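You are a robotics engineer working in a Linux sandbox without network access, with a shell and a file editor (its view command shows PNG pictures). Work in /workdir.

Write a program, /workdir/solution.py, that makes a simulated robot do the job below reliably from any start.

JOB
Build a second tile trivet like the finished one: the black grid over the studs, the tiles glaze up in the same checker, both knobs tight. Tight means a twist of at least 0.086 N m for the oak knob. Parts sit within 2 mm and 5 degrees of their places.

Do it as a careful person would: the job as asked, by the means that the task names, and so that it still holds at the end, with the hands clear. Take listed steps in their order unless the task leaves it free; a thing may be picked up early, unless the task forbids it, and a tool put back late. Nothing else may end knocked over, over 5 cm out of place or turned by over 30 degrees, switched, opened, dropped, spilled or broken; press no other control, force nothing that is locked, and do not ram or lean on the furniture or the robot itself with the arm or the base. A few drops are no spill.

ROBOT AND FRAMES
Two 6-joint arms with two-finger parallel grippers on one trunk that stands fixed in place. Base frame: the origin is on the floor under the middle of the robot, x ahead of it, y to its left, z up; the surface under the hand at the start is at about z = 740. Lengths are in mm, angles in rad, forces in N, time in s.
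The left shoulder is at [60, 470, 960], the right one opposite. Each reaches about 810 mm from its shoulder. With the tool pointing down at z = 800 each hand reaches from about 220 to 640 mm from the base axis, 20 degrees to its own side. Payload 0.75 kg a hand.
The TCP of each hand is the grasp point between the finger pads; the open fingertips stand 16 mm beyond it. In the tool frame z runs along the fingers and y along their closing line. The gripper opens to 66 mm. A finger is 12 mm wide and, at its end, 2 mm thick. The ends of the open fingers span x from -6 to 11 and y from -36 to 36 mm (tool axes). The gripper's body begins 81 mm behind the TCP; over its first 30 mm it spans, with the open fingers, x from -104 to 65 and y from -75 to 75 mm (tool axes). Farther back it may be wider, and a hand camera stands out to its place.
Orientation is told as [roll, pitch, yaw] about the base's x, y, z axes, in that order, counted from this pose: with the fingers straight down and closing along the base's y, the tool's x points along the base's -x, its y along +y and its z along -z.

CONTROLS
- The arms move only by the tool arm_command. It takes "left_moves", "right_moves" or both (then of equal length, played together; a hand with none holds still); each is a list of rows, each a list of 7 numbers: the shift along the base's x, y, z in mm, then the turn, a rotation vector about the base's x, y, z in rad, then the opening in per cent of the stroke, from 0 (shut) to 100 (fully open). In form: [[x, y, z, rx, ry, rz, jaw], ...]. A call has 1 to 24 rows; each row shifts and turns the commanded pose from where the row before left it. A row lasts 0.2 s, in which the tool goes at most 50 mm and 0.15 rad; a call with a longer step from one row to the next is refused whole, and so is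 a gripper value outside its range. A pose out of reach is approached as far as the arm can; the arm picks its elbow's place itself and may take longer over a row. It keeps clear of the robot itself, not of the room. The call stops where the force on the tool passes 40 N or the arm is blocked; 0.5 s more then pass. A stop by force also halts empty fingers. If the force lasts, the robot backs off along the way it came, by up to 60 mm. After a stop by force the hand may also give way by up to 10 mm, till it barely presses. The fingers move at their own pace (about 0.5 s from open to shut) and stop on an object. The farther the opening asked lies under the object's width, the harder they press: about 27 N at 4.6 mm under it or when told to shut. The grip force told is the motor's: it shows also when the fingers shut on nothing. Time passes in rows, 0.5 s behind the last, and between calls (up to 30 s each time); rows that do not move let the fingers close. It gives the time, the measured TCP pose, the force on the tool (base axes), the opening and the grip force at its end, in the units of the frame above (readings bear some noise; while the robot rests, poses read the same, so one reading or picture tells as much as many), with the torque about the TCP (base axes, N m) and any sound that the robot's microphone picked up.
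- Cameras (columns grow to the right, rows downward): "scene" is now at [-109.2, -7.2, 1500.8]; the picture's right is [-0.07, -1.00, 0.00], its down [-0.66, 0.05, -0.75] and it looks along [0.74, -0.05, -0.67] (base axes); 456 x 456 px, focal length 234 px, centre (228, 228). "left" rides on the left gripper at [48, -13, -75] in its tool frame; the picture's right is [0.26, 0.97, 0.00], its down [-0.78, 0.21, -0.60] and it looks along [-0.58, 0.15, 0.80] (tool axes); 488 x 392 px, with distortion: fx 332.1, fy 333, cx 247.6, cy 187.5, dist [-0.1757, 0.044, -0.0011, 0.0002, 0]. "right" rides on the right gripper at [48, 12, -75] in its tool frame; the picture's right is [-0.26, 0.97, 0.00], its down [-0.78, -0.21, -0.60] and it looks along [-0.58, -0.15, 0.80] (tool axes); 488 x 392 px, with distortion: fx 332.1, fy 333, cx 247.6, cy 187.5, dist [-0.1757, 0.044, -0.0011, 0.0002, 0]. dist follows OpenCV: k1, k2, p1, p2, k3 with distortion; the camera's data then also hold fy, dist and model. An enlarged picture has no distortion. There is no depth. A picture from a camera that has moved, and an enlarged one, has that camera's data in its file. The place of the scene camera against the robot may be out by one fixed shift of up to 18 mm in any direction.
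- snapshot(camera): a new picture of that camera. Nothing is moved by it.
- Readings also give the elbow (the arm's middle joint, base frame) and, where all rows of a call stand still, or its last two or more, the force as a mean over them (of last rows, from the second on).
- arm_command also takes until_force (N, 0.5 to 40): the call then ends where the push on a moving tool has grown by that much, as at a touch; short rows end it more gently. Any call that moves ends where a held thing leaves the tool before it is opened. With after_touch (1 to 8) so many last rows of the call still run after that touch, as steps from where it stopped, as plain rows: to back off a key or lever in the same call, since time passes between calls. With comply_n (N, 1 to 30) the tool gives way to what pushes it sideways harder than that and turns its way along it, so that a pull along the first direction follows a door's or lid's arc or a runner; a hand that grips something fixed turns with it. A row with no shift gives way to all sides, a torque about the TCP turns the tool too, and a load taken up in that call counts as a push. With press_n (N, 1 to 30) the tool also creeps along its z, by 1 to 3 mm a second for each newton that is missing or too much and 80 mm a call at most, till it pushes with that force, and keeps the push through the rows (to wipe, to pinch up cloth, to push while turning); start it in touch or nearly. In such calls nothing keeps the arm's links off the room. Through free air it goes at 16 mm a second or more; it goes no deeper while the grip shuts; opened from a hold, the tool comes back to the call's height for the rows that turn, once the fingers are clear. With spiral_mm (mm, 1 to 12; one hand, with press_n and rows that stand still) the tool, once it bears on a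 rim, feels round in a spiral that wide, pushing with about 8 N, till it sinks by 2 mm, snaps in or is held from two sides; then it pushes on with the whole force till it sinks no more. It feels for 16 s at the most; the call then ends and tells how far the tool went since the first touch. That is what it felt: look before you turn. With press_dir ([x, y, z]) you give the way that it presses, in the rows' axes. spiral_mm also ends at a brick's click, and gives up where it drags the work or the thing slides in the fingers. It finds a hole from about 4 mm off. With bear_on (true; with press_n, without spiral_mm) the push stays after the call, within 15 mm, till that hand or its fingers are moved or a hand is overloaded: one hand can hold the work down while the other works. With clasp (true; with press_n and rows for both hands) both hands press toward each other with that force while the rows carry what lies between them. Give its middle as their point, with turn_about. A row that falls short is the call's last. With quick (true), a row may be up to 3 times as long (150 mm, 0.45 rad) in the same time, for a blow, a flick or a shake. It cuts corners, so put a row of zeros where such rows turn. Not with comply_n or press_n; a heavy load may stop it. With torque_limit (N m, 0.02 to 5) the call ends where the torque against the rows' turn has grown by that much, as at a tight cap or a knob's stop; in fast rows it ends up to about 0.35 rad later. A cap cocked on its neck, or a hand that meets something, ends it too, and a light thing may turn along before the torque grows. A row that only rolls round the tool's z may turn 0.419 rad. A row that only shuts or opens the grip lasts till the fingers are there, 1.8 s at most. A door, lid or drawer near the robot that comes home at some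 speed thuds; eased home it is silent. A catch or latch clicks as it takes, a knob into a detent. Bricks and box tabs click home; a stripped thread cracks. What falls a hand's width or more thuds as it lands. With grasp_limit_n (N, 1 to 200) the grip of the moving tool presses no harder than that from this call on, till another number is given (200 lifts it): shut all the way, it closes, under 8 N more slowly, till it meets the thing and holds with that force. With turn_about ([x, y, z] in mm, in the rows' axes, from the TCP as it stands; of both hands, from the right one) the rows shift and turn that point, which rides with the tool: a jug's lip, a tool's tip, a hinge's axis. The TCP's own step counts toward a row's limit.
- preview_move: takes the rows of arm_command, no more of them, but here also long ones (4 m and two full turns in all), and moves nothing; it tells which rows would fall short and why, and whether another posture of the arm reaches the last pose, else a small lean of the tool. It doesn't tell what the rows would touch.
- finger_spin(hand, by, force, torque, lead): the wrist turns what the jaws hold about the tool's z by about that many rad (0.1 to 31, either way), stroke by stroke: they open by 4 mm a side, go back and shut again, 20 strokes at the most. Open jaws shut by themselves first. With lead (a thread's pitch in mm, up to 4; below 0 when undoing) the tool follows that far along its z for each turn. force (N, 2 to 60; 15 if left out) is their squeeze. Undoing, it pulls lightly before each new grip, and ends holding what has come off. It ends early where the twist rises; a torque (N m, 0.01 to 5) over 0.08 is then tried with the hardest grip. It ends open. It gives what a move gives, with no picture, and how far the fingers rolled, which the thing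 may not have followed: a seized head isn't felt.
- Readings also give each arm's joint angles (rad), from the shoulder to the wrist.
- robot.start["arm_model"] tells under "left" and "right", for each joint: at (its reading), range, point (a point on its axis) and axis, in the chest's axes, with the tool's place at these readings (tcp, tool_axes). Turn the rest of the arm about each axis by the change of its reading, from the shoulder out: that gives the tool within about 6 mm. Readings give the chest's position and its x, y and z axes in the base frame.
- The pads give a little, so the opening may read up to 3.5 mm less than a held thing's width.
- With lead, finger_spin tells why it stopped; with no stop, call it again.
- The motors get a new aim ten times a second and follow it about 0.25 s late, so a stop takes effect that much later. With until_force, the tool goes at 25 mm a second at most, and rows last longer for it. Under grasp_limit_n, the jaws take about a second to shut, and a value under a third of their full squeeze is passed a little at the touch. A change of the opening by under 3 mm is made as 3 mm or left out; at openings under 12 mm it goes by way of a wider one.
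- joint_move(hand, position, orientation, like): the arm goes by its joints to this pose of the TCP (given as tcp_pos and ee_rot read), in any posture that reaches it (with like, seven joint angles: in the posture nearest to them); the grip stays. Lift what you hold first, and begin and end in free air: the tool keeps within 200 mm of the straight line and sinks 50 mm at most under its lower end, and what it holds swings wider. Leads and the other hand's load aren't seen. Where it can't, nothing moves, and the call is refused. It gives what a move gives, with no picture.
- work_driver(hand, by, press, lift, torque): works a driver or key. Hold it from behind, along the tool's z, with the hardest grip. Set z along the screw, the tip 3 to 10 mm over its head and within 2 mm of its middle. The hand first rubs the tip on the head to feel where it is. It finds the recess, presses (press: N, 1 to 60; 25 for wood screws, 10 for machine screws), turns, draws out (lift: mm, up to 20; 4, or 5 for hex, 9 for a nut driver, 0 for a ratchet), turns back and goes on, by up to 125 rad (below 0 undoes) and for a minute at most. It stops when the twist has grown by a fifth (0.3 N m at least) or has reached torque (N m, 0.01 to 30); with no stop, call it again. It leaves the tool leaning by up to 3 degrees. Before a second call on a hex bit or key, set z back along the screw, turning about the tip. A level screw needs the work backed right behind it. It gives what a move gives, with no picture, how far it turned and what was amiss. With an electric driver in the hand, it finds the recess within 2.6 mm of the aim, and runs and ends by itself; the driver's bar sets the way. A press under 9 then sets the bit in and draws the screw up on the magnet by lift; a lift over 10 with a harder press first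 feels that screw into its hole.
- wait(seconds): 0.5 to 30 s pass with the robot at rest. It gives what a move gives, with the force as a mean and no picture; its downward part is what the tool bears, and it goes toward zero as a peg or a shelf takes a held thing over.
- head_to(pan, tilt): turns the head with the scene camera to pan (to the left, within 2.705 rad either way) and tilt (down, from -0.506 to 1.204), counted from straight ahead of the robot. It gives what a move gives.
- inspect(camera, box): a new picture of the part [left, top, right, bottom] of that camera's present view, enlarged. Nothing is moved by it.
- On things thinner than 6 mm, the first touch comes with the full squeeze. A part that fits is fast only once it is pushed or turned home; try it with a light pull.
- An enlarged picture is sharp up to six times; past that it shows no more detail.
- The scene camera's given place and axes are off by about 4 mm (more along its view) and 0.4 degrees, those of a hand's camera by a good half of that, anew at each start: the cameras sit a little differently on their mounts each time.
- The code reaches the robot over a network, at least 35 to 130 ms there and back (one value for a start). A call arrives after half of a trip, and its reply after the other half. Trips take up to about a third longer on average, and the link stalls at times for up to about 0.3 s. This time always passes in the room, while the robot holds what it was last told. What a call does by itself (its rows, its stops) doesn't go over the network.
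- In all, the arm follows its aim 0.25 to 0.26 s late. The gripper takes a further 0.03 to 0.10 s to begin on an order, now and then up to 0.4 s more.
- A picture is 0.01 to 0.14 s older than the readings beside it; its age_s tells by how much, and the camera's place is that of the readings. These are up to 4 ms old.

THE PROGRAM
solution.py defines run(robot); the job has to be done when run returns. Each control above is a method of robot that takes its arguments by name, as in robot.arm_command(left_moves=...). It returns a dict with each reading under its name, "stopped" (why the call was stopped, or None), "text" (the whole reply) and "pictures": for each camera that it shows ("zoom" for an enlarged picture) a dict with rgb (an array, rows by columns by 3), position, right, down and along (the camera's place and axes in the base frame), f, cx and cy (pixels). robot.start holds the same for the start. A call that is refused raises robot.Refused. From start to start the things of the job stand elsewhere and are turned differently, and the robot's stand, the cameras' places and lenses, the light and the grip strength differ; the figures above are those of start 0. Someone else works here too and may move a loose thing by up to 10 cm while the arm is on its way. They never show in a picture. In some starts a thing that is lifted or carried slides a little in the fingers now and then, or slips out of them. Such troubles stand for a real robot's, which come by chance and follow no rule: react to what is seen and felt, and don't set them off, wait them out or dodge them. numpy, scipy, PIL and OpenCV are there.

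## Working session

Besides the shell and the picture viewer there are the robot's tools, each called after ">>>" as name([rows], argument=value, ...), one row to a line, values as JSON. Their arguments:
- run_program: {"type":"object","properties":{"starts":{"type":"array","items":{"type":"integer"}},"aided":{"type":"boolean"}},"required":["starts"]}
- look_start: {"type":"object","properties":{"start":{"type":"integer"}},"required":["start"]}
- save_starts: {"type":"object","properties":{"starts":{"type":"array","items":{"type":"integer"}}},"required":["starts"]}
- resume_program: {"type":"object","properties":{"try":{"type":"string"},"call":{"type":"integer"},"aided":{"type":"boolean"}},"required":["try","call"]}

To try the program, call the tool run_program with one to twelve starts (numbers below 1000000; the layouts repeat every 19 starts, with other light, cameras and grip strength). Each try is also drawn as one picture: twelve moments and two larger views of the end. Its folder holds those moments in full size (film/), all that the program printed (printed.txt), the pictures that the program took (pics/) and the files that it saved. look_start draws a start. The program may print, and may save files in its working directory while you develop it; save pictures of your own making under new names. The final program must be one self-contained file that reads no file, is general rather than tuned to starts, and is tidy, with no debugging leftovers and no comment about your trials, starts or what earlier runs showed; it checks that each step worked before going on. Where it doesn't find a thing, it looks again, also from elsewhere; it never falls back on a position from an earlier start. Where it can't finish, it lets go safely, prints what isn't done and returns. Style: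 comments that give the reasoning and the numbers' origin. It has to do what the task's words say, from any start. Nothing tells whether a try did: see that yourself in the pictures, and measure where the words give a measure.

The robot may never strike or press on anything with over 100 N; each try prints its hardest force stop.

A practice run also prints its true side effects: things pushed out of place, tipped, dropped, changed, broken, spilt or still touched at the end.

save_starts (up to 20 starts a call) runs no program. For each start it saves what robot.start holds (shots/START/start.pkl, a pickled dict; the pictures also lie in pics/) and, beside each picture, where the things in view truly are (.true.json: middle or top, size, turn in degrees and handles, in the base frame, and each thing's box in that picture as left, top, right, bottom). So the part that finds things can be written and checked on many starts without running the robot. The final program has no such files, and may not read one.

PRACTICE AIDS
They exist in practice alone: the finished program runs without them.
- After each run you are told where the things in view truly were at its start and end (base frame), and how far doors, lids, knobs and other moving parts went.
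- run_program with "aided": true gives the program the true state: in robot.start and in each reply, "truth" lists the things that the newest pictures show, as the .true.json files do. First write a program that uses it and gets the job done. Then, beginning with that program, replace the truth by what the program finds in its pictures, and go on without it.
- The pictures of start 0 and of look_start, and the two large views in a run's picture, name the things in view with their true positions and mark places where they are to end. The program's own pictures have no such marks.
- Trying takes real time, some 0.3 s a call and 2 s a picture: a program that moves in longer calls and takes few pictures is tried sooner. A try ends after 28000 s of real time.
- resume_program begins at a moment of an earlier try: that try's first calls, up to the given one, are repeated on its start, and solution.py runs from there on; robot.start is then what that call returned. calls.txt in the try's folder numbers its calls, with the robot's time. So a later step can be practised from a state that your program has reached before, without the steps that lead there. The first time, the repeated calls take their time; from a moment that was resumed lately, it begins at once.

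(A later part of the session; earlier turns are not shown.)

View /workdir/v/a.png

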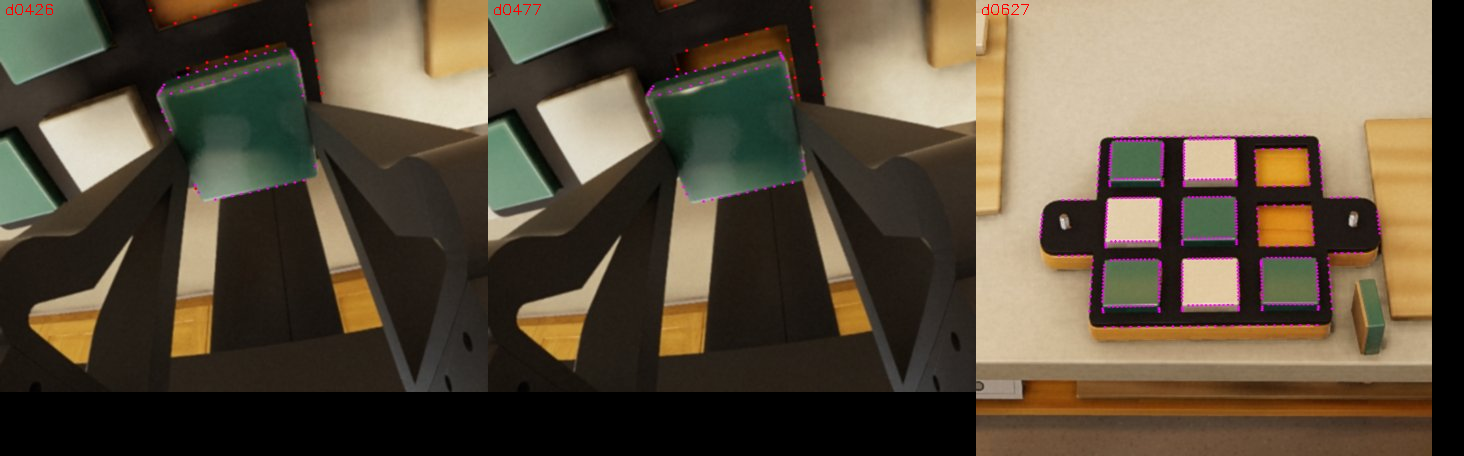

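```bash
cd /workdir && ls dev && wc -l dev/*.py && cat build.sh && cat dev/a_geom.py dev/b_shapes.py
```

```text
a_geom.py
b_shapes.py
base.py
c_view.py
d_belief.py
e1.py
e2.py
e3.py
e4.py
e5.py
e_arm.py
f_survey.py
g_grasp.py
h_job.py
kin.py
vis0.py
x_grid.py
x_knob.py
x_tile.py
x_true.py
z_log.py
   100 dev/a_geom.py
   170 dev/b_shapes.py
    33 dev/base.py
   192 dev/c_view.py
   100 dev/d_belief.py
    20 dev/e1.py
    22 dev/e2.py
    30 dev/e3.py
    34 dev/e4.py
    81 dev/e5.py
   278 dev/e_arm.py
   186 dev/f_survey.py
    76 dev/g_grasp.py
   577 dev/h_job.py
    24 dev/kin.py
    63 dev/vis0.py
    12 dev/x_grid.py
    11 dev/x_knob.py
    14 dev/x_tile.py
     3 dev/x_true.py
   111 dev/z_log.py
  2137 total
#!/bin/bash
cd /workdir
if [ "$1" = final ]; then cat dev/[a-h]_*.py > solution.py; else
{ cat dev/[a-h]_*.py; python -c "
import pickle;print('MODEL =',repr(pickle.load(open('shots/0/start.pkl','rb'))['arm_model']))"; cat dev/z_log.py $1; } > solution.py; fi
python -m py_compile solution.py && wc -l solution.py
from collections import namedtuple
from functools import lru_cache

import cv2
import numpy as np
from scipy.spatial import ConvexHull
from scipy.spatial.transform import Rotation

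# ---------------------------------------------------------------- geometry
# Poses are 4x4 matrices in mm; a twist is [shift, rotation vector].

AHEAD, LEFT, UP = np.eye(3)
QUARTER = np.pi / 2
FINGERS_DOWN = np.diag([-1.0, 1.0, -1.0])   # the tool's axes at roll = pitch = yaw = 0


def rot(vector):
    return Rotation.from_rotvec(vector).as_matrix()


def rotvec(matrix):
    return Rotation.from_matrix(matrix).as_rotvec()


def pose(position=(0, 0, 0), axes=None):
    T = np.eye(4)
    T[:3, 3] = position
    if axes is not None:
        T[:3, :3] = axes
    return T


def flat_pose(x, y, z, yaw):
    return pose((x, y, z), rot(UP * yaw))


def inv(T):
    return pose(-T[:3, :3].T @ T[:3, 3], T[:3, :3].T)


def apply(T, points):
    return np.asarray(points, float) @ T[:3, :3].T + T[:3, 3]


def nudged(T, twist):
    """T shifted, and turned about its own origin, by a twist in the outer axes."""
    return pose(T[:3, 3] + twist[:3], rot(twist[3:]) @ T[:3, :3])


def raised(T, height):
    return pose(T[:3, 3] + UP * height, T[:3, :3])


def twist_between(A, B):
    """The twist that nudges A into B."""
    return np.r_[B[:3, 3] - A[:3, 3], rotvec(B[:3, :3] @ A[:3, :3].T)]


def spun(angle):
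    return pose(axes=rot(UP * angle))


def bearing(v):
    return np.arctan2(v[1], v[0])


def yaw_of(T):
    return bearing(T[:3, 0])


def tilt_of(T):
    return np.arccos(np.clip(T[2, 2], -1, 1))


def wrap(angle, period=2 * np.pi):
    return (angle + period / 2) % period - period / 2


def norm(v):
    return np.linalg.norm(v, axis=-1)


def unit(v):
    return v / np.maximum(norm(v), 1e-9)[..., None]


def dot(a, b):
    return (a * b).sum(-1)


def skew(v):
    return np.cross(np.eye(3), v)


def square_up(axes):
    """The rotation nearest to axes that were told with few decimals."""
    u, _, vt = np.linalg.svd(axes)
    return u @ vt


# ---------------------------------------------------------------- the parts
# Sizes in mm, measured in enlarged pictures. A part's frame lies in the middle of its
# underside, with z up and x along its length.

TABLE = 740.0            # height of the table top; the filter bends the robot's errors round it
BOARD = 9.0              # thickness of the two boards on which the parts are laid out
RAILS = 21.0             # height over the table at which the grid lies on its board
BODY, LENGTH, TAB = 171.5, 251.0, 47.8     # plinth and grid: square body, length and width over the tabs
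PLINTH_TOP = 20.0
STUD_X, STUD = 107.0, 17.0                # the studs' distance from the middle, and their length
GRID_TOP, PITCH, POCKET = 5.7, 56.1, 41.3
STUD_END = STUD - GRID_TOP
TILE, TILE_TOP = 39.8, 13.7
HEAD_RADIUS, STEM_RADIUS, STEM_TOP, KNOB_TOP = 14.8, 8.8, 16.2, 32.3
FINGERTIP = np.array([3.6, 0.0, 16.0])     # middle between the fingers' ends, in the tool's frame
POCKETS = frozenset((i, j) for i in (-1, 0, 1) for j in (-1, 0, 1))


class Shape:
    """A rigid shape: samples along its rounded edges, and convex solids that fill it.

    tint weighs the logarithms of red, green and blue so that the shape scores higher than
    what lies round it; None where no such weighing exists.
    """

    def __init__(self, tint, narrowest, glazed=False):
        self.tint, self.narrowest, self.glazed = tint, narrowest, glazed
        self.samples = np.zeros((0, 11))     # core point, both faces' normals, radius, solid
        self.solids, self.corners = [], []

    def add_solid(self, corners):
        self.corners.append(np.array(corners, float))
        self.solids.append(np.unique(ConvexHull(corners).equations.round(6), axis=0))

    def add_block(self, x0, x1, half_width, height):
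        self.add_solid([(x, y, z) for x in (x0, x1) for y in (-half_width, half_width)
                        for z in (0, height)])

    def add_edge(self, start, end, face, other_face, radius, count):
        """An edge of the latest solid, told by where its two faces would meet unrounded."""
        share = (np.arange(count)[:, None] + 0.5) / count
        points = (1 - share) * start + share * end - radius * (np.asarray(face) + other_face)
        rest = np.r_[face, other_face, radius, len(self.solids) - 1]
        self.samples = np.vstack([self.samples, np.c_[points, np.tile(rest, (count, 1))]])

    def add_wall(self, middle, normal, width, height, radius, step):
        """The upper and lower edge of an upright wall."""
        along = np.cross(UP, normal) * width / 2
        for z, face in ((0, -UP), (height, UP)):
            self.add_edge(middle - along + UP * z, middle + along + UP * z, face, normal, radius,
                          max(2, round(width / step)))

    def outline(self, eye):
        """Edge samples that face the eye: point, tangent, way out, whether it is a silhouette, solid."""
        core, face, other = np.split(self.samples[:, :9], 3, axis=1)
        ray, tangent = unit(eye - core), unit(np.cross(face, other))
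        slant = np.c_[dot(face, ray), dot(other, ray)]
        facing = slant > 0
        rim = facing[:, 0] != facing[:, 1]
        out = unit(np.cross(tangent, ray))
        out *= np.sign(dot(out, face + other))[:, None]
        points = core + self.samples[:, 9:10] * np.where(rim[:, None], out, unit(face + other))
        keep = rim | (facing.all(1) & self.glazed)
        rim &= (slant.max(1) > 0.3) | (not self.glazed)     # at a grazing angle, glaze mirrors what is beside it
        return points[keep], tangent[keep], out[keep], rim[keep], self.samples[keep, 10]

    def gap(self, points):
        """About how far the nearest of these points lies outside the shape."""
        return min((points @ planes[:, :3].T + planes[:, 3]).max(1).min() for planes in self.solids)

    def hides(self, points, eye, own=None):
        """Which points' rays to the eye pass through the shape (but for each point's own solid)."""
        hidden = np.zeros(len(points), bool)
        for index, planes in enumerate(self.solids):
            # The top is lowered a little, so that what rests on it stays in view.
            depth = points @ planes[:, :3].T + planes[:, 3] + 0.7 * planes[:, 2] - 0.2
            slope = (eye - points) @ planes[:, :3].T + 1e-12
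            enter = np.where(slope < 0, -depth / slope, 0).max(1)
            leave = np.where(slope > 0, -depth / slope, 1).min(1)
            hidden |= (np.maximum(enter, 0) < leave) & (own != index)
        return hidden


SIDES = [AHEAD, LEFT, -AHEAD, -LEFT]
ORANGE, GREEN, BLACK, BRIGHT = (0.0, 1.0, -1.0), (-1.0, 1.0, 0.0), (-0.4, -0.2, 0.0), (0.0, 0.2, 0.4)


def plate_shape(tint, narrowest, height, radius, pockets=()):
    """The plinth or the grid. The walls are told without their rounded corners."""
    shape = Shape(tint, narrowest)
    shape.add_block(-BODY / 2, BODY / 2, BODY / 2, height)
    for s in (-1, 1):
        shape.add_wall(s * LEFT * BODY / 2, s * LEFT, BODY - 16, height, radius, 6)
        for t in (-1, 1):
            shape.add_wall(np.array([s * BODY / 2, t * (BODY + TAB - 4) / 4, 0]), s * AHEAD,
                           (BODY - TAB) / 2 - 12, height, radius, 6)
    for i, j in pockets:
        for side in SIDES:
            shape.add_wall(np.array([i, j, 0]) * PITCH - side * POCKET / 2, side, POCKET - 6,
                           height, radius, 7)
    for s in (-1, 1):
        shape.add_block(s * BODY / 2, s * LENGTH / 2, TAB / 2, height)
        shape.add_wall(s * AHEAD * LENGTH / 2, s * AHEAD, TAB - 24, height, radius, 4)
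        for t in (-1, 1):
            shape.add_wall(np.array([s * (BODY + LENGTH - 16) / 4, t * TAB / 2, 0]), t * LEFT,
                           (LENGTH - BODY) / 2 - 16, height, radius, 5)
    return shape


@lru_cache(None)
def grid_shape(empty):
    """The grid with these pockets empty. Beside a tile, a pocket's wall is black on black and is left out."""
    return plate_shape(BLACK, PITCH - POCKET, GRID_TOP, 0.3, sorted(empty))


def tile_shape(tint):
    shape = Shape(tint, TILE, glazed=True)
    shape.add_block(-TILE / 2, TILE / 2, TILE / 2, TILE_TOP)
    for side, neighbour in zip(SIDES, SIDES[1:] + SIDES[:1]):
        shape.add_wall(side * TILE / 2, side, TILE - 6, TILE_TOP, 0.5, 3)
        corner = (side + neighbour) * TILE / 2
        shape.add_edge(corner + 2 * UP, corner + (TILE_TOP - 2) * UP, side, neighbour, 0.6, 4)
    return shape


def turned_shape(tint, cylinders):
    """Upright cylinders, each told by its radius, its ends' heights and its rims (height, face, rounding)."""
    shape = Shape(tint, 2 * cylinders[0][0])
    round_about = [rot(UP * a) @ AHEAD for a in np.arange(32) * np.pi / 16]
    for radius, low, high, rims in cylinders:
        shape.add_solid([way * radius + UP * z for way in round_about[::2] for z in (low, high)])
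        for z, face, rounding in rims:
            for way in round_about:
                shape.add_edge(way * radius + UP * z, way * radius + UP * z, face, way, rounding, 1)
        # A cylinder's flank is four edges, each rounded with the whole radius.
        for side, neighbour in zip(SIDES, SIDES[1:] + SIDES[:1]):
            corner = (side + neighbour) * radius
            shape.add_edge(corner + UP * (low + 2), corner + UP * (high - 3), side, neighbour, radius, 4)
    return shape


def finger_section(opening, side, back):
    """Corners of a finger's cross-section, so far back from its tip, in the tool's frame."""
    far, near = -1.35 - 0.353 * back, 8.5 + 0.202 * back
    inner, outer = opening / 2 + 0.095 * back, opening / 2 + 2.15 + 0.426 * back
    return np.array([(x, side * y, FINGERTIP[2] - back)
                     for x, y in ((far, inner), (near, inner), (near, outer), (far, outer))])


def fingers_shape(opening):
    """The last 24 mm of both fingers, where their edges are straight."""
    shape = Shape(BLACK, 10.0)
    for side in (-1, 1):
        tip, root = finger_section(opening, side, 0), finger_section(opening, side, 24)
        shape.add_solid(np.vstack([tip, root]))
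        faces = [-side * unit(np.cross(root[k] - tip[k], tip[k - 1] - tip[k])) for k in range(4)]
        for k in range(4):
            shape.add_edge(0.9 * tip[k] + 0.1 * root[k], root[k], faces[k], faces[k - 3], 0.0, 12)
        shape.add_edge(tip[0] + AHEAD, tip[1] - AHEAD, faces[1], UP, 0.0, 8)
    return shape


PLINTH_SHAPE = plate_shape(ORANGE, TAB, PLINTH_TOP, 1.5)
GRID_SHAPE = grid_shape(POCKETS)
TILE_SHAPES = {'green': tile_shape(GREEN), 'cream': tile_shape(None)}
KNOB_SHAPE = turned_shape(ORANGE, [(STEM_RADIUS, 0, STEM_TOP, [(0, -UP, 0.5)]),
                                   (HEAD_RADIUS, STEM_TOP, KNOB_TOP, [(STEM_TOP, -UP, 1.5), (KNOB_TOP, UP, 5.5)])])
STUD_SHAPE = turned_shape(BRIGHT, [(3.0, 0, STUD_END, [(STUD_END, UP, 0.7)])])     # as much as shows over the grid
```

```bash
cd /workdir && cat dev/c_view.py dev/d_belief.py
```

```text
# ---------------------------------------------------------------- pictures

class View:
    """One picture with its lens."""

    def __init__(self, picture):
        axes = np.array([picture['right'], picture['down'], picture['along']]).T
        self.told = pose(picture['position'], square_up(axes))
        self.focal = np.array([picture['f'], picture.get('fy', picture['f'])])
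        self.centre = np.array([picture['cx'], picture['cy']]) - 0.5   # OpenCV counts from pixel middles
        self.lens = picture.get('dist')
        self.colour = cv2.GaussianBlur(picture['rgb'].astype(np.float32), (0, 0), 0.7)
        self.log = np.log(self.colour + 10)     # the 10 keeps the grain of black things small
        self.free = np.zeros(self.colour.shape[:2], np.uint8)
        self.free[3:-3, 3:-3] = 1

    def pixels(self, points):
        depth = np.maximum(points[..., 2], 1.0)
        x, y = points[..., 0] / depth, points[..., 1] / depth
        if self.lens is not None:
            k1, k2, p1, p2, k3 = self.lens
            r = x * x + y * y
            gain = 1 + r * (k1 + r * (k2 + r * k3))
            x, y = (x * gain + 2 * p1 * x * y + p2 * (r + 2 * x * x),
                    y * gain + 2 * p2 * x * y + p1 * (r + 2 * y * y))
        return np.clip(np.stack([x, y], -1) * self.focal + self.centre, -9000, 9000)

    def cover(self, points, margin):
        """Leave out what a convex thing with these corners covers."""
        hull = cv2.convexHull(self.pixels(points).round().astype(np.int32))
        cv2.fillConvexPoly(self.free, hull, 0)
        cv2.polylines(self.free, [hull], True, 0, 2 * margin)


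def sample(image, pixels, method=cv2.INTER_LINEAR):
    """The image at a table of pixels."""
    return cv2.remap(image, pixels.astype(np.float32), None, method, borderMode=cv2.BORDER_REPLICATE)


def difference(step):
    """The size of a step in colour. Hue counts more than brightness, which shadows change too."""
    grey = step.mean(-1, keepdims=True)
    return norm(grey + 2.5 * (step - grey))


class Outline:
    """What a camera should see of a shape that stands at the pose T in the camera's frame."""

    def __init__(self, view, shape, T, others):
        eye = inv(T)[:3, 3]
        points, tangent, out, rim, own = shape.outline(eye)
        shown = ~shape.hides(points, eye, own)
        for other, place in others:
            into = inv(place) @ T
            shown &= ~other.hides(apply(into, points), apply(into, eye))
        self.lever, tangent, out = (v[shown] @ T[:3, :3].T for v in (points, tangent, out))
        self.rim = rim[shown]
        points = self.lever + T[:3, 3]
        self.pixels = view.pixels(points)
        lens = np.stack([view.pixels(points + 0.01 * way) - self.pixels for way in np.eye(3)], -1) / 0.01
        self.tangent = unit(np.einsum('nij,nj->ni', lens, tangent))
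        self.normal = self.tangent @ [[0, 1], [-1, 0]]
        self.normal *= np.sign(np.einsum('ni,nij,nj->n', self.normal, lens, out))[:, None]
        pull = np.einsum('ni,nij->nj', self.normal, lens)
        self.slope = np.c_[pull, np.cross(self.lever, pull)]   # pixels outward per unit of twist


def contrast(view, shape, pixels, normal, rim, reach):
    """For each trial (a row of pixels), how well its edges part the shape from its surroundings."""
    low = np.clip(pixels.min((0, 1)) - 3 * reach, 0, np.array(view.free.shape[::-1]) - 1).astype(int)
    high = np.maximum(pixels.max((0, 1)) + 3 * reach, low + 1).astype(int)
    image = view.log[low[1]:high[1], low[0]:high[0]]
    image = cv2.GaussianBlur(image if shape.tint is None else image @ np.float32(shape.tint), (0, 0), reach / 3)
    step = sample(image, pixels - low - reach * normal) - sample(image, pixels - low + reach * normal)
    score = np.tanh(difference(step) / 0.2) if shape.tint is None else np.tanh(step / 0.4) * rim
    return (score * sample(view.free, pixels, cv2.INTER_NEAREST)).mean(1)


def search(view, shape, T, spread, others):
    """A rough pose: try many poses within the spread, keep the best, narrow down, and repeat."""
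    random = np.random.default_rng(0)
    root = np.linalg.cholesky(spread)
    mean, width = np.zeros(6), 1.3 * np.eye(6)
    for _ in range(12):
        centre = nudged(T, root @ mean)
        seen = Outline(view, shape, centre, others)
        if len(seen.pixels) < 8:
            break
        doubt = np.median(norm(seen.slope @ root @ width))
        if doubt < 1.0:
            break
        trials = mean + random.standard_normal((500, 6)) @ width.T
        twists = (trials - mean) @ root.T
        few = slice(None, None, 1 + len(seen.pixels) // 160)
        points = seen.lever[few] @ rot(-twists[:, 3:]) + (centre[:3, 3] + twists[:, :3])[:, None]
        reach = np.clip(0.7 * doubt, 2.0, max(2.0, 0.3 * shape.narrowest * view.focal[0] / T[2, 3]))
        score = contrast(view, shape, view.pixels(points), seen.normal[few], seen.rim[few], reach)
        best = trials[np.argsort(0.004 * dot(trials, trials) - score)[:30]]
        mean, width = best.mean(0), np.linalg.cholesky(np.cov(best.T) + 0.05 * width @ width.T)
    return nudged(T, root @ mean)


def find_edges(view, shape, seen, reach):
    """Along each sample's normal: how far off the likeliest edge lies, and how much it counts."""
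    steps = np.arange(-2 * reach - 1, 2 * reach + 1.1, 0.5)
    line = seen.pixels[:, None] + steps[:, None] * seen.normal[:, None]
    profile = sum(sample(view.colour, line + k * seen.tangent[:, None], cv2.INTER_CUBIC)
                  for k in (-3, -1.5, 0, 1.5, 3)) / 5
    strength = difference(profile[:, 2:] - profile[:, :-2])
    before, here, after = strength[:, :-2], strength[:, 1:-1], strength[:, 2:]
    # Grain makes steps of about 2 levels a pixel; from 10 on an edge is a plain one.
    worth = (here >= before) * (here > after) * here ** 2 / (here ** 2 + 6.0 ** 2)
    if shape.tint is not None:
        tinted = np.log(np.maximum(profile, 0) + 10) @ shape.tint
        # The tint falls across the shape's outline, but hardly across a shadow's.
        worth *= np.where(seen.rim[:, None], np.clip((tinted[:, :-4] - tinted[:, 4:]) / 0.05, 0.2, 1.0), 1.0)
    rows = np.arange(len(worth))
    k = (worth * np.exp(-0.5 * (steps[2:-2] / reach) ** 2)).argmax(1)
    a, b, c = before[rows, k], here[rows, k], after[rows, k]
    offset = steps[k + 2] + np.clip(0.25 * (a - c) / np.minimum(a - 2 * b + c, -1e-6), -0.25, 0.25)
    free = sample(view.free, seen.pixels[:, None], cv2.INTER_NEAREST)[:, 0] > 0
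    return offset, worth[rows, k] * free, free


def match(view, shape, T, spread, others):
    """Fit a shape's edges to a picture, starting from the pose T with the covariance spread.

    Gives the pose, its covariance and the share of the outline in view that lies on edges.
    """
    fitted, prior = search(view, shape, T, spread, others), np.linalg.inv(spread)
    for reach in (3.0, 3.0, 2.0, 1.5, 1.5):
        seen = Outline(view, shape, fitted, others)
        if len(seen.pixels) < 12:
            return T, spread, 0.0
        offset, worth, free = find_edges(view, shape, seen, reach)
        if free.sum() < 12:
            return T, spread, 0.0
        # A crease is a soft change of shade, less sure than a silhouette. Samples on one edge share
        # their errors, so that many of them count as about 30 with half a pixel of noise each.
        weight = np.where(seen.rim, 1.0, 0.25) * free
        trust = worth * weight * min(1.0, 30 / free.sum()) / 0.5 ** 2
        twist, back = np.zeros(6), twist_between(fitted, T)
        for _ in range(4):
            miss = offset - seen.slope @ twist
            weighted = seen.slope.T * (trust / (1 + (miss / (0.4 * reach)) ** 2))
            information = weighted @ seen.slope + prior
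            twist = np.linalg.solve(information, weighted @ offset + prior @ back)
        fitted = nudged(fitted, twist)
    near = abs(miss) < max(1.0, 0.5 * view.focal[0] / fitted[2, 3])     # the shapes are true to half a mm
    support = np.average(np.minimum(2 * worth, 1) * near, weights=weight)
    return fitted, np.linalg.inv(information), support


Sighting = namedtuple('Sighting', 'shape pose support')


def try_pose(view, eye, shape, T, sigmas, others=()):
    """Match a shape near the pose T in the picture of a camera at eye; all in the base frame."""
    into = inv(eye)
    turn = np.kron(np.eye(2), into[:3, :3])
    fitted, _, support = match(view, shape, into @ T, turn @ np.diag(np.square(sigmas)) @ turn.T,
                               [(other.shape, into @ other.pose) for other in others])
    return Sighting(shape, eye @ fitted, support)


def best_stance(view, eye, shape, middle, others=()):
    """Find how a tile or knob stands whose middle is known to about 5 mm."""
    if shape is KNOB_SHAPE:
        # Upright is by far the likeliest; upside down it rocks on its dome; else it lies on its side.
        height = KNOB_TOP
        groups = [([np.eye(3)], 0.005, 0.01, 0.18), ([rot(AHEAD * np.pi)], 0.1, 0.01, 0.03),
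                  ([rot(UP * k * QUARTER / 2) @ rot(AHEAD * QUARTER) for k in range(8)], 0.15, 0.25, 0.0)]
    else:
        # A tile lies flat, or leans from a board down to the table by about 0.3 rad.
        height, yaws = TILE_TOP, [rot(UP * k * QUARTER / 3) for k in range(3)]
        groups = [(yaws, 0.005, 0.2, 0.07), ([yaw @ rot(0.3 * side) for yaw in yaws for side in SIDES], 0.1, 0.2, 0.0)]
    tries = []
    for stances, tilt, yaw, favour in groups:
        for axes in stances:
            seen = try_pose(view, eye, shape, pose(middle, axes) @ pose(-UP * height / 2), lying(4, yaw, 4, tilt), others)
            if tilt_of(seen.pose) >= 0.6 * tilt_of(pose(axes=axes)):      # else it is an earlier stance again
                tries.append((seen.support + favour, seen))
        score, best = max(tries, key=lambda entry: entry[0])
        if score > 0.93:
            break
    return best


def middle_of(part):
    return apply(part.pose, UP * (KNOB_TOP if part.shape is KNOB_SHAPE else TILE_TOP) / 2)


# ---------------------------------------------------------------- what is known where

class Belief:
    """A Kalman filter over the errors of all frames: the arms' joints, the cameras and the parts.

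    Every picture of a part ties that part to a camera, so that the joints' offsets, which put a
    hand several degrees off its readings, come out along with the places of the parts.
    """

    def __init__(self):
        self.frames, self.cov = [], np.zeros((0, 0))

    def add(self, frame, sigmas):
        """Enter a frame; gives the place of its errors in the filter."""
        self.frames.append(frame)
        self.cov = np.pad(self.cov, (0, len(sigmas)))
        span = slice(len(self.cov) - len(sigmas), len(self.cov))
        self.blur(span, sigmas)
        return span

    def blur(self, span, sigmas, keep=1.0):
        """Add doubt to some errors, after keeping only a share of what they were."""
        self.cov[span] *= keep
        self.cov[:, span] *= keep
        self.cov[span, span] += np.diag(np.square(sigmas))

    def relation(self, camera, part):
        """The part's pose in the camera's frame, and how the errors twist it."""
        C, T = camera.pose, part.pose
        shift, turn = np.split(part.motion() - camera.motion(), 2)
        back = C[:3, :3].T
        return inv(C) @ T, np.vstack([back @ (shift - skew(T[:3, 3]) @ turn), back @ turn])

    def measure(self, camera, part, fitted, fitted_cov):
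        """Take over a fit that was made with this filter's own spread as its prior."""
        _, slope = self.relation(camera, part)
        spread = slope @ self.cov @ slope.T
        gain = self.cov @ slope.T @ np.linalg.inv(spread)
        for _ in range(3):      # a large correction is not quite linear
            errors = gain @ twist_between(inv(camera.pose) @ part.pose, fitted)
            for frame in self.frames:
                frame.correct(errors[frame.span])
        self.cov -= gain @ (spread - fitted_cov) @ gain.T
        self.cov = (self.cov + self.cov.T) / 2


class Body:
    """A camera or a part: a frame that stands in the room or rides on another."""

    def __init__(self, belief, local, sigmas, parent=None, shape=None):
        self.belief, self.local, self.parent, self.shape = belief, local, parent, shape
        self.span = belief.add(self, sigmas)

    @property
    def pose(self):
        return self.local if self.parent is None else self.parent.pose @ self.local

    @property
    def position(self):
        return self.pose[:3, 3]

    def correct(self, twist):
        self.local = nudged(self.local, twist)

    def motion(self):
        """How each error in the filter shifts (at the base's origin) and turns this frame."""
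        if self.parent is None:
            axes, motion = np.eye(3), np.zeros((6, len(self.belief.cov)))
        else:
            axes, motion = self.parent.pose[:3, :3], self.parent.motion()
        motion[:, self.span] = np.block([[axes, skew(self.position) @ axes], [0 * axes, axes]])
        return motion

    def put(self, T, sigmas, parent=None):
        """Start anew from the pose T, riding on parent; the sigmas count in the parent's axes."""
        self.parent, self.local = parent, T if parent is None else inv(parent.pose) @ T
        self.belief.blur(self.span, sigmas, keep=0.0)

    def loosen(self, sigmas):
        self.belief.blur(self.span, sigmas)

    def fit(self, view, camera, others=()):
        """Match this part in a picture, where the others may hide it; nothing is taken over yet."""
        T, slope = self.belief.relation(camera, self)
        blockers = [(other.shape, inv(camera.pose) @ other.pose) for other in others if other is not self]
        return match(view, self.shape, T, slope @ self.belief.cov @ slope.T, blockers)

    def see(self, view, camera, others=(), needed=0.55):
        """Match this part in a picture and take the fit over, if enough of the outline lies on edges."""
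        fitted, cov, self.support = self.fit(view, camera, others)
        if self.support >= needed:
            self.belief.measure(camera, self, fitted, cov)
        return self.support >= needed


def lying(shift, yaw, height=0.3, tilt=0.002):
    """The sigmas of something that lies on a level surface."""
    return [shift, shift, height, tilt, tilt, yaw]
```

```bash
cd /workdir && cat dev/e_arm.py dev/g_grasp.py
```

```text
# ---------------------------------------------------------------- an arm

JOINTS = [0, 1, 3, 4, 5, 6]     # the readings list a seventh joint that never moves
OPEN, WRIST = 66.0, 200.0       # the jaws' stroke; from the wrist's middle to the TCP
# Friction lets each motor's aim move by about so much (rad) to either side before its joint follows.
PLAY = np.array([2.5, 11.0, 7.0, 1.5, 1.5, 1.5]) / 1000
# Mid-way through that play, the aim lies about so far from the joint, which the arm's weight pulls down.
SAG = np.array([0.0, -15.0, -6.0, 0.0, 0.0, 0.0]) / 1000
# The share of a joint's error (rad) that changes with the posture.
PASSING = np.array([1.5, 2.5, 2.5, 3.0, 3.0, 3.0]) / 1000


class Trouble(Exception):
    """A step did not work."""


class Arm:
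    """One arm with its gripper and camera. Poses are true ones, as far as the filter knows them."""

    def __init__(self, robot, belief, side):
        self.robot, self.belief, self.side = robot, belief, side
        model, chest = robot.start['arm_model'][side], np.array(robot.start['chest position'])
        self.zero, self.limits = np.array(model['at'])[JOINTS], np.array(model['range'])[JOINTS]
        self.pivots, self.axes = np.array(model['point'])[JOINTS] + chest, unit(np.array(model['axis'])[JOINTS])
        self.home = pose(model['tcp'] + chest, square_up(np.array(model['tool_axes']).T))
        self.sense = np.sign(self.axes[5] @ self.home[:3, 2])       # the two arms mirror each other
        self.steady, self.passing = np.zeros(6), np.zeros(6)
        self.span = belief.add(self, np.r_[[0.03] * 6, PASSING])
        self.joints = self.zero
        # The elbow is kept 0.4 rad short of straight, and the wrist bent, away from the singular postures.
        self.usable = self.limits + (0.1, -0.1)
        self.usable[1, 1] += 0.06
        self.usable[2, 0], self.usable[4, 0] = 0.6, 0.25
        self.read(robot.start)
        self.aim, self.heading = self.joints.copy(), np.zeros(6)
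        self.sag = SAG
        self.jaw = OPEN
        self.mount = inv(self.reading) @ View(robot.start['pictures'][side]).told
        self.camera = Body(belief, self.mount, [2.0] * 3 + [0.003] * 3, self)

    # ---- kinematics

    def forward(self, joints):
        """The tool's pose, and its twist for a turn of each joint."""
        T, axes, pivots = np.eye(4), [], []
        for axis, pivot, turn in zip(self.axes, self.pivots, rot(self.axes * (joints - self.zero)[:, None])):
            axes.append(T[:3, :3] @ axis)
            pivots.append(apply(T, pivot))
            T = T @ pose(pivot - turn @ pivot, turn)
        T = T @ self.home
        return T, np.hstack([np.cross(axes, T[:3, 3] - pivots), axes]).T

    def inverse(self, T, near):
        """The joints next to near that bring the tool to T; None where there are none."""
        joints = np.array(near, float)
        for _ in range(40):
            at, slope = self.forward(joints)
            step = np.linalg.lstsq(slope, twist_between(at, T), rcond=1e-7)[0]
            joints += step * min(1.0, 0.4 / max(abs(step).max(), 1e-12))
            if abs(step).max() < 1e-5:
                return joints if norm(twist_between(at, T)) < 0.1 else None
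        return None

    def posture(self, T):
        """The readings at which the tool truly stands at T, elbow up; None where it can't."""
        wrist = apply(T, -WRIST * UP) - self.pivots[1]
        if norm(wrist) > 600:
            return None
        seed = self.zero.copy()
        seed[0] += self.axes[0, 2] * wrap(bearing(wrist) - bearing(self.pivots[4] - self.pivots[1]))
        at, slope = self.forward(seed)
        seed[5] += slope[5, 5] * wrap(bearing(T[:3, 1]) - bearing(at[:3, 1]))
        joints = self.inverse(T, seed)
        if joints is None:
            return None
        joints = wrap(joints - self.offsets)
        return joints if self.margins(joints).min() > 0 else None

    def margins(self, joints):
        return np.minimum(joints - self.usable[:, 0], self.usable[:, 1] - joints)

    def strain(self, *poses):
        """How awkward the worst of these poses is: near 0 with room to spare, 1 at a limit."""
        worst = 0.0
        for T in poses:
            joints = self.posture(T)
            if joints is None:
                return np.inf
            worst = max(worst, np.exp(-self.margins(joints) / 0.15).sum())
        return worst

    def stood_back(self, T, distance):
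        """T shifted toward the camera's side, so that the camera looks at T's place slantwise; less far if need be."""
        back = unit(T[:3, 0] * (1, 1, 0))
        options = [nudged(T, np.r_[back * distance * share, 0, 0, 0]) for share in (1.0, 0.7, 0.4)]
        return next((T for T in options if self.strain(T) < 0.8), T)

    # ---- as a frame in the filter

    @property
    def offsets(self):
        return self.steady + self.passing

    @property
    def pose(self):
        return self.forward(self.joints + self.offsets)[0]

    @property
    def position(self):
        return self.pose[:3, 3]

    def correct(self, errors):
        self.steady, self.passing = self.steady + errors[:6], self.passing + errors[6:]

    def motion(self):
        T, slope = self.forward(self.joints + self.offsets)
        slope[:3] += skew(T[:3, 3]) @ slope[3:]
        motion = np.zeros((6, len(self.belief.cov)))
        motion[:, self.span] = np.hstack([slope, slope])
        return motion

    # ---- readings and pictures

    def read(self, reply):
        side = self.side
        self.width, self.force = reply[side + '_width'], np.array(reply[side + '_ft_force'])
        self.moment = np.array(reply[side + '_moment'])
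        axes = Rotation.from_euler('xyz', reply[side + '_ee_rot']).as_matrix() @ FINGERS_DOWN
        self.take_reading(pose(reply[side + '_tcp_pos'], axes), np.array(reply[side + '_joint angles'])[JOINTS])

    def take_reading(self, T, rough):
        # The pose is told more finely than the joints are.
        joints = self.inverse(T, rough)
        joints = rough if joints is None else joints
        way = norm(joints - self.joints)
        keep = np.exp(-way / 0.8 - 0.04 * min(1.0, way / 0.003))
        self.passing *= keep
        self.belief.blur(slice(self.span.start + 6, self.span.stop), PASSING * np.sqrt(1 - keep ** 2), keep)
        self.reading, self.joints = T, joints

    def look(self, calibrate=False):
        """A new picture, less what the fingers cover. To calibrate, the fingers place the camera first."""
        view = View(self.robot.snapshot(camera=self.side)['pictures'][self.side])
        self.take_reading(view.told @ inv(self.mount), self.joints)
        if calibrate:
            T, slope = self.belief.relation(self.camera, self)
            fitted, cov, support = match(view, fingers_shape(self.width), T, slope @ self.belief.cov @ slope.T, [])
            if support > 0.6:
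                self.belief.measure(self.camera, self, fitted, cov)
        for side in (-1, 1):
            finger = [finger_section(self.width, side, back) for back in (0, 15, 30, 45, 55, 62)]
            knuckle = [(x, side * (self.width / 2 + y), z) for x in (-25, 0, 27) for y in (4, 20, 45)
                       for z in (-30, -50)]
            for corners in (np.vstack(finger), knuckle):
                view.cover(apply(inv(self.camera.local), corners), 4)
        return view

    # ---- moving

    def send(self, twists, **options):
        """One call of the arm. Gives why it stopped, if it did."""
        rows = [[*map(float, twist), 100 * self.jaw / OPEN] for twist in twists]
        reply = self.robot.arm_command(**{self.side + '_moves': rows}, **options)
        self.read(reply)
        if reply['stopped'] or 'press_n' in options:       # then the robot has set the motors' aim by itself
            self.aim, self.heading = self.joints + self.sag, np.zeros(6)
        return reply['stopped']

    def follow(self, way):
        """Run through postures, a row each. The aim leads each joint by its play, whichever way it turns."""
        aims, last = [], self.joints
        for joints in way:
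            turning = abs(joints - last) > (0.0015 if len(way) == 1 else 0.0003)
            self.heading = np.where(turning, np.sign(joints - last), self.heading)
            lead = self.sag + self.heading * PLAY
            if not aims:
                aims.append(np.where(turning, last + lead, self.aim))
            aims.append(np.where(turning, joints + lead, aims[-1]))
            last = np.where(turning, joints, last)
        poses = [self.forward(aim)[0] for aim in [self.aim] + aims]
        rows = [twist_between(a, b) for a, b in zip(poses, poses[1:])]
        self.aim = aims[-1]
        for first in range(0, len(rows), 24):
            stopped = self.send(rows[first:first + 24])
            if stopped:
                raise Trouble(f'the {self.side} arm stopped: {stopped}')

    def way_through(self, poses, pace):
        """Postures along straight lines through these poses, so many mm (or 1/300 rad) a row."""
        way, start, joints = [], self.pose, self.joints + self.offsets
        for T in poses:
            twist = twist_between(start, T)
            count = int(max(norm(twist[:3]), 300 * norm(twist[3:])) / pace) + 1
            for k in range(count):
                joints = self.inverse(nudged(start, twist * (k + 1) / count), joints)
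                if joints is None or self.margins(joints - self.offsets).min() < -0.25:
                    raise Trouble(f'the {self.side} arm does not reach')
                way.append(joints - self.offsets)
            start = T
        return way

    def push(self, poses, pace):
        """Go through poses that may lie inside things: the soft joints then press with 1.4 N a mm."""
        self.follow(self.way_through(poses, pace))

    def arrive(self, way):
        """Follow a way through free air, and learn from the miss how far the joints sag here."""
        moved = abs(way[-1] - self.joints) > 0.0015
        self.follow(way)
        self.sag = np.clip(self.sag + 0.6 * moved * (way[-1] - self.joints), -0.05, 0.05)

    def move(self, T, pace=25.0):
        self.arrive(self.way_through([T], pace))

    def settle(self, T, within, lever=40.0, tries=6):
        """Move to T again and again, till points so far from the fingers are within so many mm."""
        for attempt in range(tries + 1):
            miss = twist_between(self.pose @ pose(FINGERTIP), T @ pose(FINGERTIP))
            if max(norm(miss[:2]) + lever * abs(miss[5]), abs(miss[2]) / 1.5) < within:
                return True
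            if attempt < tries:
                self.move(T, 12.0)
        return False

    def travel(self, T, height):
        """Rise till the TCP is at this height, swing over by the joints, and end at T or right above it."""
        here, goal = self.pose, raised(T, max(0.0, height - T[2, 3]))
        start, end = raised(here, max(0.0, height - here[2, 3])), self.posture(goal)
        if end is None:
            raise Trouble(f'the {self.side} arm does not reach')
        way = self.way_through([start], 20.0)
        first = way[-1]
        sweep = self.forward(first)[1] @ (end - first)
        count = int(max(norm(sweep[:3]) / 22, norm(goal[:3, 3] - start[:3, 3]) / 22, abs(end - first).sum() / 0.11)) + 1
        for share in np.arange(1, count + 1) / count:
            joints = first + share * (end - first) + self.offsets
            at = self.forward(joints)[0]
            level = self.inverse(raised(at, (1 - share) * start[2, 3] + share * goal[2, 3] - at[2, 3]), joints)
            way.append((joints if level is None else level) - self.offsets)
        self.arrive(way)

    @property
    def wrist(self):
        """How far the last joint is turned, counted about the tool's z."""
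        return self.sense * self.joints[5]

    def roll(self, angle, **options):
        """Turn about the tool's z, in calls of 3.4 rad at the most. Gives how far the wrist stays behind."""
        goal, count = self.wrist + angle, int(abs(angle) / 0.145) + 1
        rows = [np.r_[0, 0, 0, self.forward(self.aim)[0][:3, 2] * angle / count]] * count
        self.aim = self.aim + np.r_[np.zeros(5), self.sense * angle]
        any(self.send(rows[first:first + 24], **options) for first in range(0, count, 24))
        return goal - self.wrist

    def grip(self, opening):
        self.jaw = opening
        self.send([np.zeros(6)])

    def relax(self):
        """Take back whatever push the motors' aim still holds."""
        aim = self.joints + self.sag
        twist = twist_between(self.forward(self.aim)[0], self.forward(aim)[0])
        self.aim, self.heading = aim, np.zeros(6)
        self.send([twist / 2] * 2)

    def park(self):
        """Go up, and then to the arm's own side, out of the head camera's way."""
        spot = pose((300, np.sign(self.pivots[0, 1]) * 450, 1100), FINGERS_DOWN)
        if self.reading[2, 3] < TABLE + 150:
            self.send([np.r_[UP * 25, 0, 0, 0]] * int((TABLE + 175 - self.reading[2, 3]) / 25))
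        if norm(self.reading[:3, 3] - spot[:3, 3]) > 30:
            like = np.zeros(7)
            like[JOINTS] = self.posture(spot)
            self.read(self.robot.joint_move(hand=self.side, position=spot[:3, 3].tolist(),
                                            orientation=[0.0, 0.0, 0.0], like=like.tolist()))
            self.aim, self.heading, self.sag = self.inverse(spot, self.joints), np.zeros(6), SAG


# ---------------------------------------------------------------- choosing a grasp
# A hold is the tool's pose in the frame of the part that it grips.

Plan = namedtuple('Plan', 'cost arm part hold goal')
TILTS = np.array([0.0, -0.17, 0.17, -0.34, 0.34, -0.5, 0.5])
WIDTHS = {PLINTH_SHAPE: TAB, GRID_SHAPE: PITCH - POCKET, KNOB_SHAPE: 2 * HEAD_RADIUS,
          **{shape: TILE for shape in TILE_SHAPES.values()}}


def hold_at(point, tilt):
    """Fingertips at the point, closing along y and leaning toward +x, with the camera on the -x side."""
    return pose(point, rot(-LEFT * tilt) @ FINGERS_DOWN) @ pose(-FINGERTIP)


# The tips go half-way down a tile, which leaves them over the grid when it sits in its pocket.
TILE_HOLDS = [hold_at((0, 0, 6.5), tilt) for tilt in TILTS]
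# The grid is pinched by a bar of its middle pocket, on the line of its holes, so that it hangs in balance.
GRID_HOLDS = [spun(QUARTER) @ hold_at((0, side * PITCH / 2, -2), tilt) for side in (-1, 1) for tilt in TILTS]
TAB_HOLDS = [spun(turn) @ hold_at((side * 106, 0, 7), tilt) for turn in (0, np.pi) for side in (-1, 1) for tilt in TILTS]
# To be turned, a knob has to lie on the tool's axis. The pads meet the head's rim 5 mm from their ends;
# further up they would wedge under it.
SPINNING_HOLD = pose((0, 0, 27), FINGERS_DOWN)
KNOB_HOLDS = [hold_at((0, 0, 18), tilt) @ pose(UP * 6) for tilt in TILTS]


def look_alikes(shape, T):
    """The poses that differ from T only by the shape's symmetry."""
    count = 12 if shape is KNOB_SHAPE else 4 if shape in TILE_SHAPES.values() else 2
    return [T @ spun(2 * np.pi * k / count) for k in range(count)]


def opening_for(shape):
    """7 mm of room for each finger."""
    return min(OPEN, WIDTHS[shape] + 14)


def cheapest(options, cost):
    return min(((cost(option), option) for option in options), key=lambda entry: entry[0], default=(np.inf, None))


def effort(arm, T, opening, obstacles=()):
    """What it costs to come down to the tool pose T: awkward joints, a slanted view, things in the way."""
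    cost = arm.strain(T, raised(T, 70))
    if cost == np.inf:
        return cost
    # The tool's x falls when the camera's side goes down, which gives a flat view of the work.
    cost += 1.5 * (1 - T[2, 2] ** 2) + 0.8 * max(0.0, -T[2, 0])
    fingers = np.vstack([finger_section(opening, side, back) for side in (-1, 1) for back in (0, 8, 16, 30)])
    body = apply(T, [(x, y, -81) for x in (-104, -20, 65) for y in (-75, 0, 75)])
    points = np.vstack([apply(T, fingers), body])
    for other in obstacles:
        cost += 4 * ramp(other.shape.gap(apply(inv(other.pose), points)), 4, -4)
    # Low over the table there are boards and cloths, and a wall stands beyond y = -650.
    return cost + 4 * ramp(body[:, 2].min() - TABLE, 35, 0) + 2 * ramp(abs(body[:, 1]).max(), 620, 660)


def plan_carry(arms, parts, holds, goals, obstacles):
    """The best way for one arm to take one of the parts to one of the goals; None if there is none."""
    best, shape = Plan(8.0, *[None] * 4), parts[0].shape
    for arm in arms:
        now = arm.pose
        for hold in holds:
            put, goal = cheapest((T for goal in goals for T in look_alikes(shape, goal)),
                                 lambda T: effort(arm, T @ hold, WIDTHS[shape]))
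            for part in parts:
                if put >= best.cost:
                    break
                near = [other for other in obstacles if 12 < norm(other.pose[:3, 3] - part.pose[:3, 3]) < 250]
                take, source = cheapest(look_alikes(shape, part.pose),
                                        lambda T: effort(arm, T @ hold, opening_for(shape), near)
                                        + 0.05 * norm(twist_between(now, T @ hold)[3:]))
                if put + take < best.cost:
                    best = Plan(put + take, arm, part._replace(pose=source), hold, goal)
    return best if best.arm else None
```

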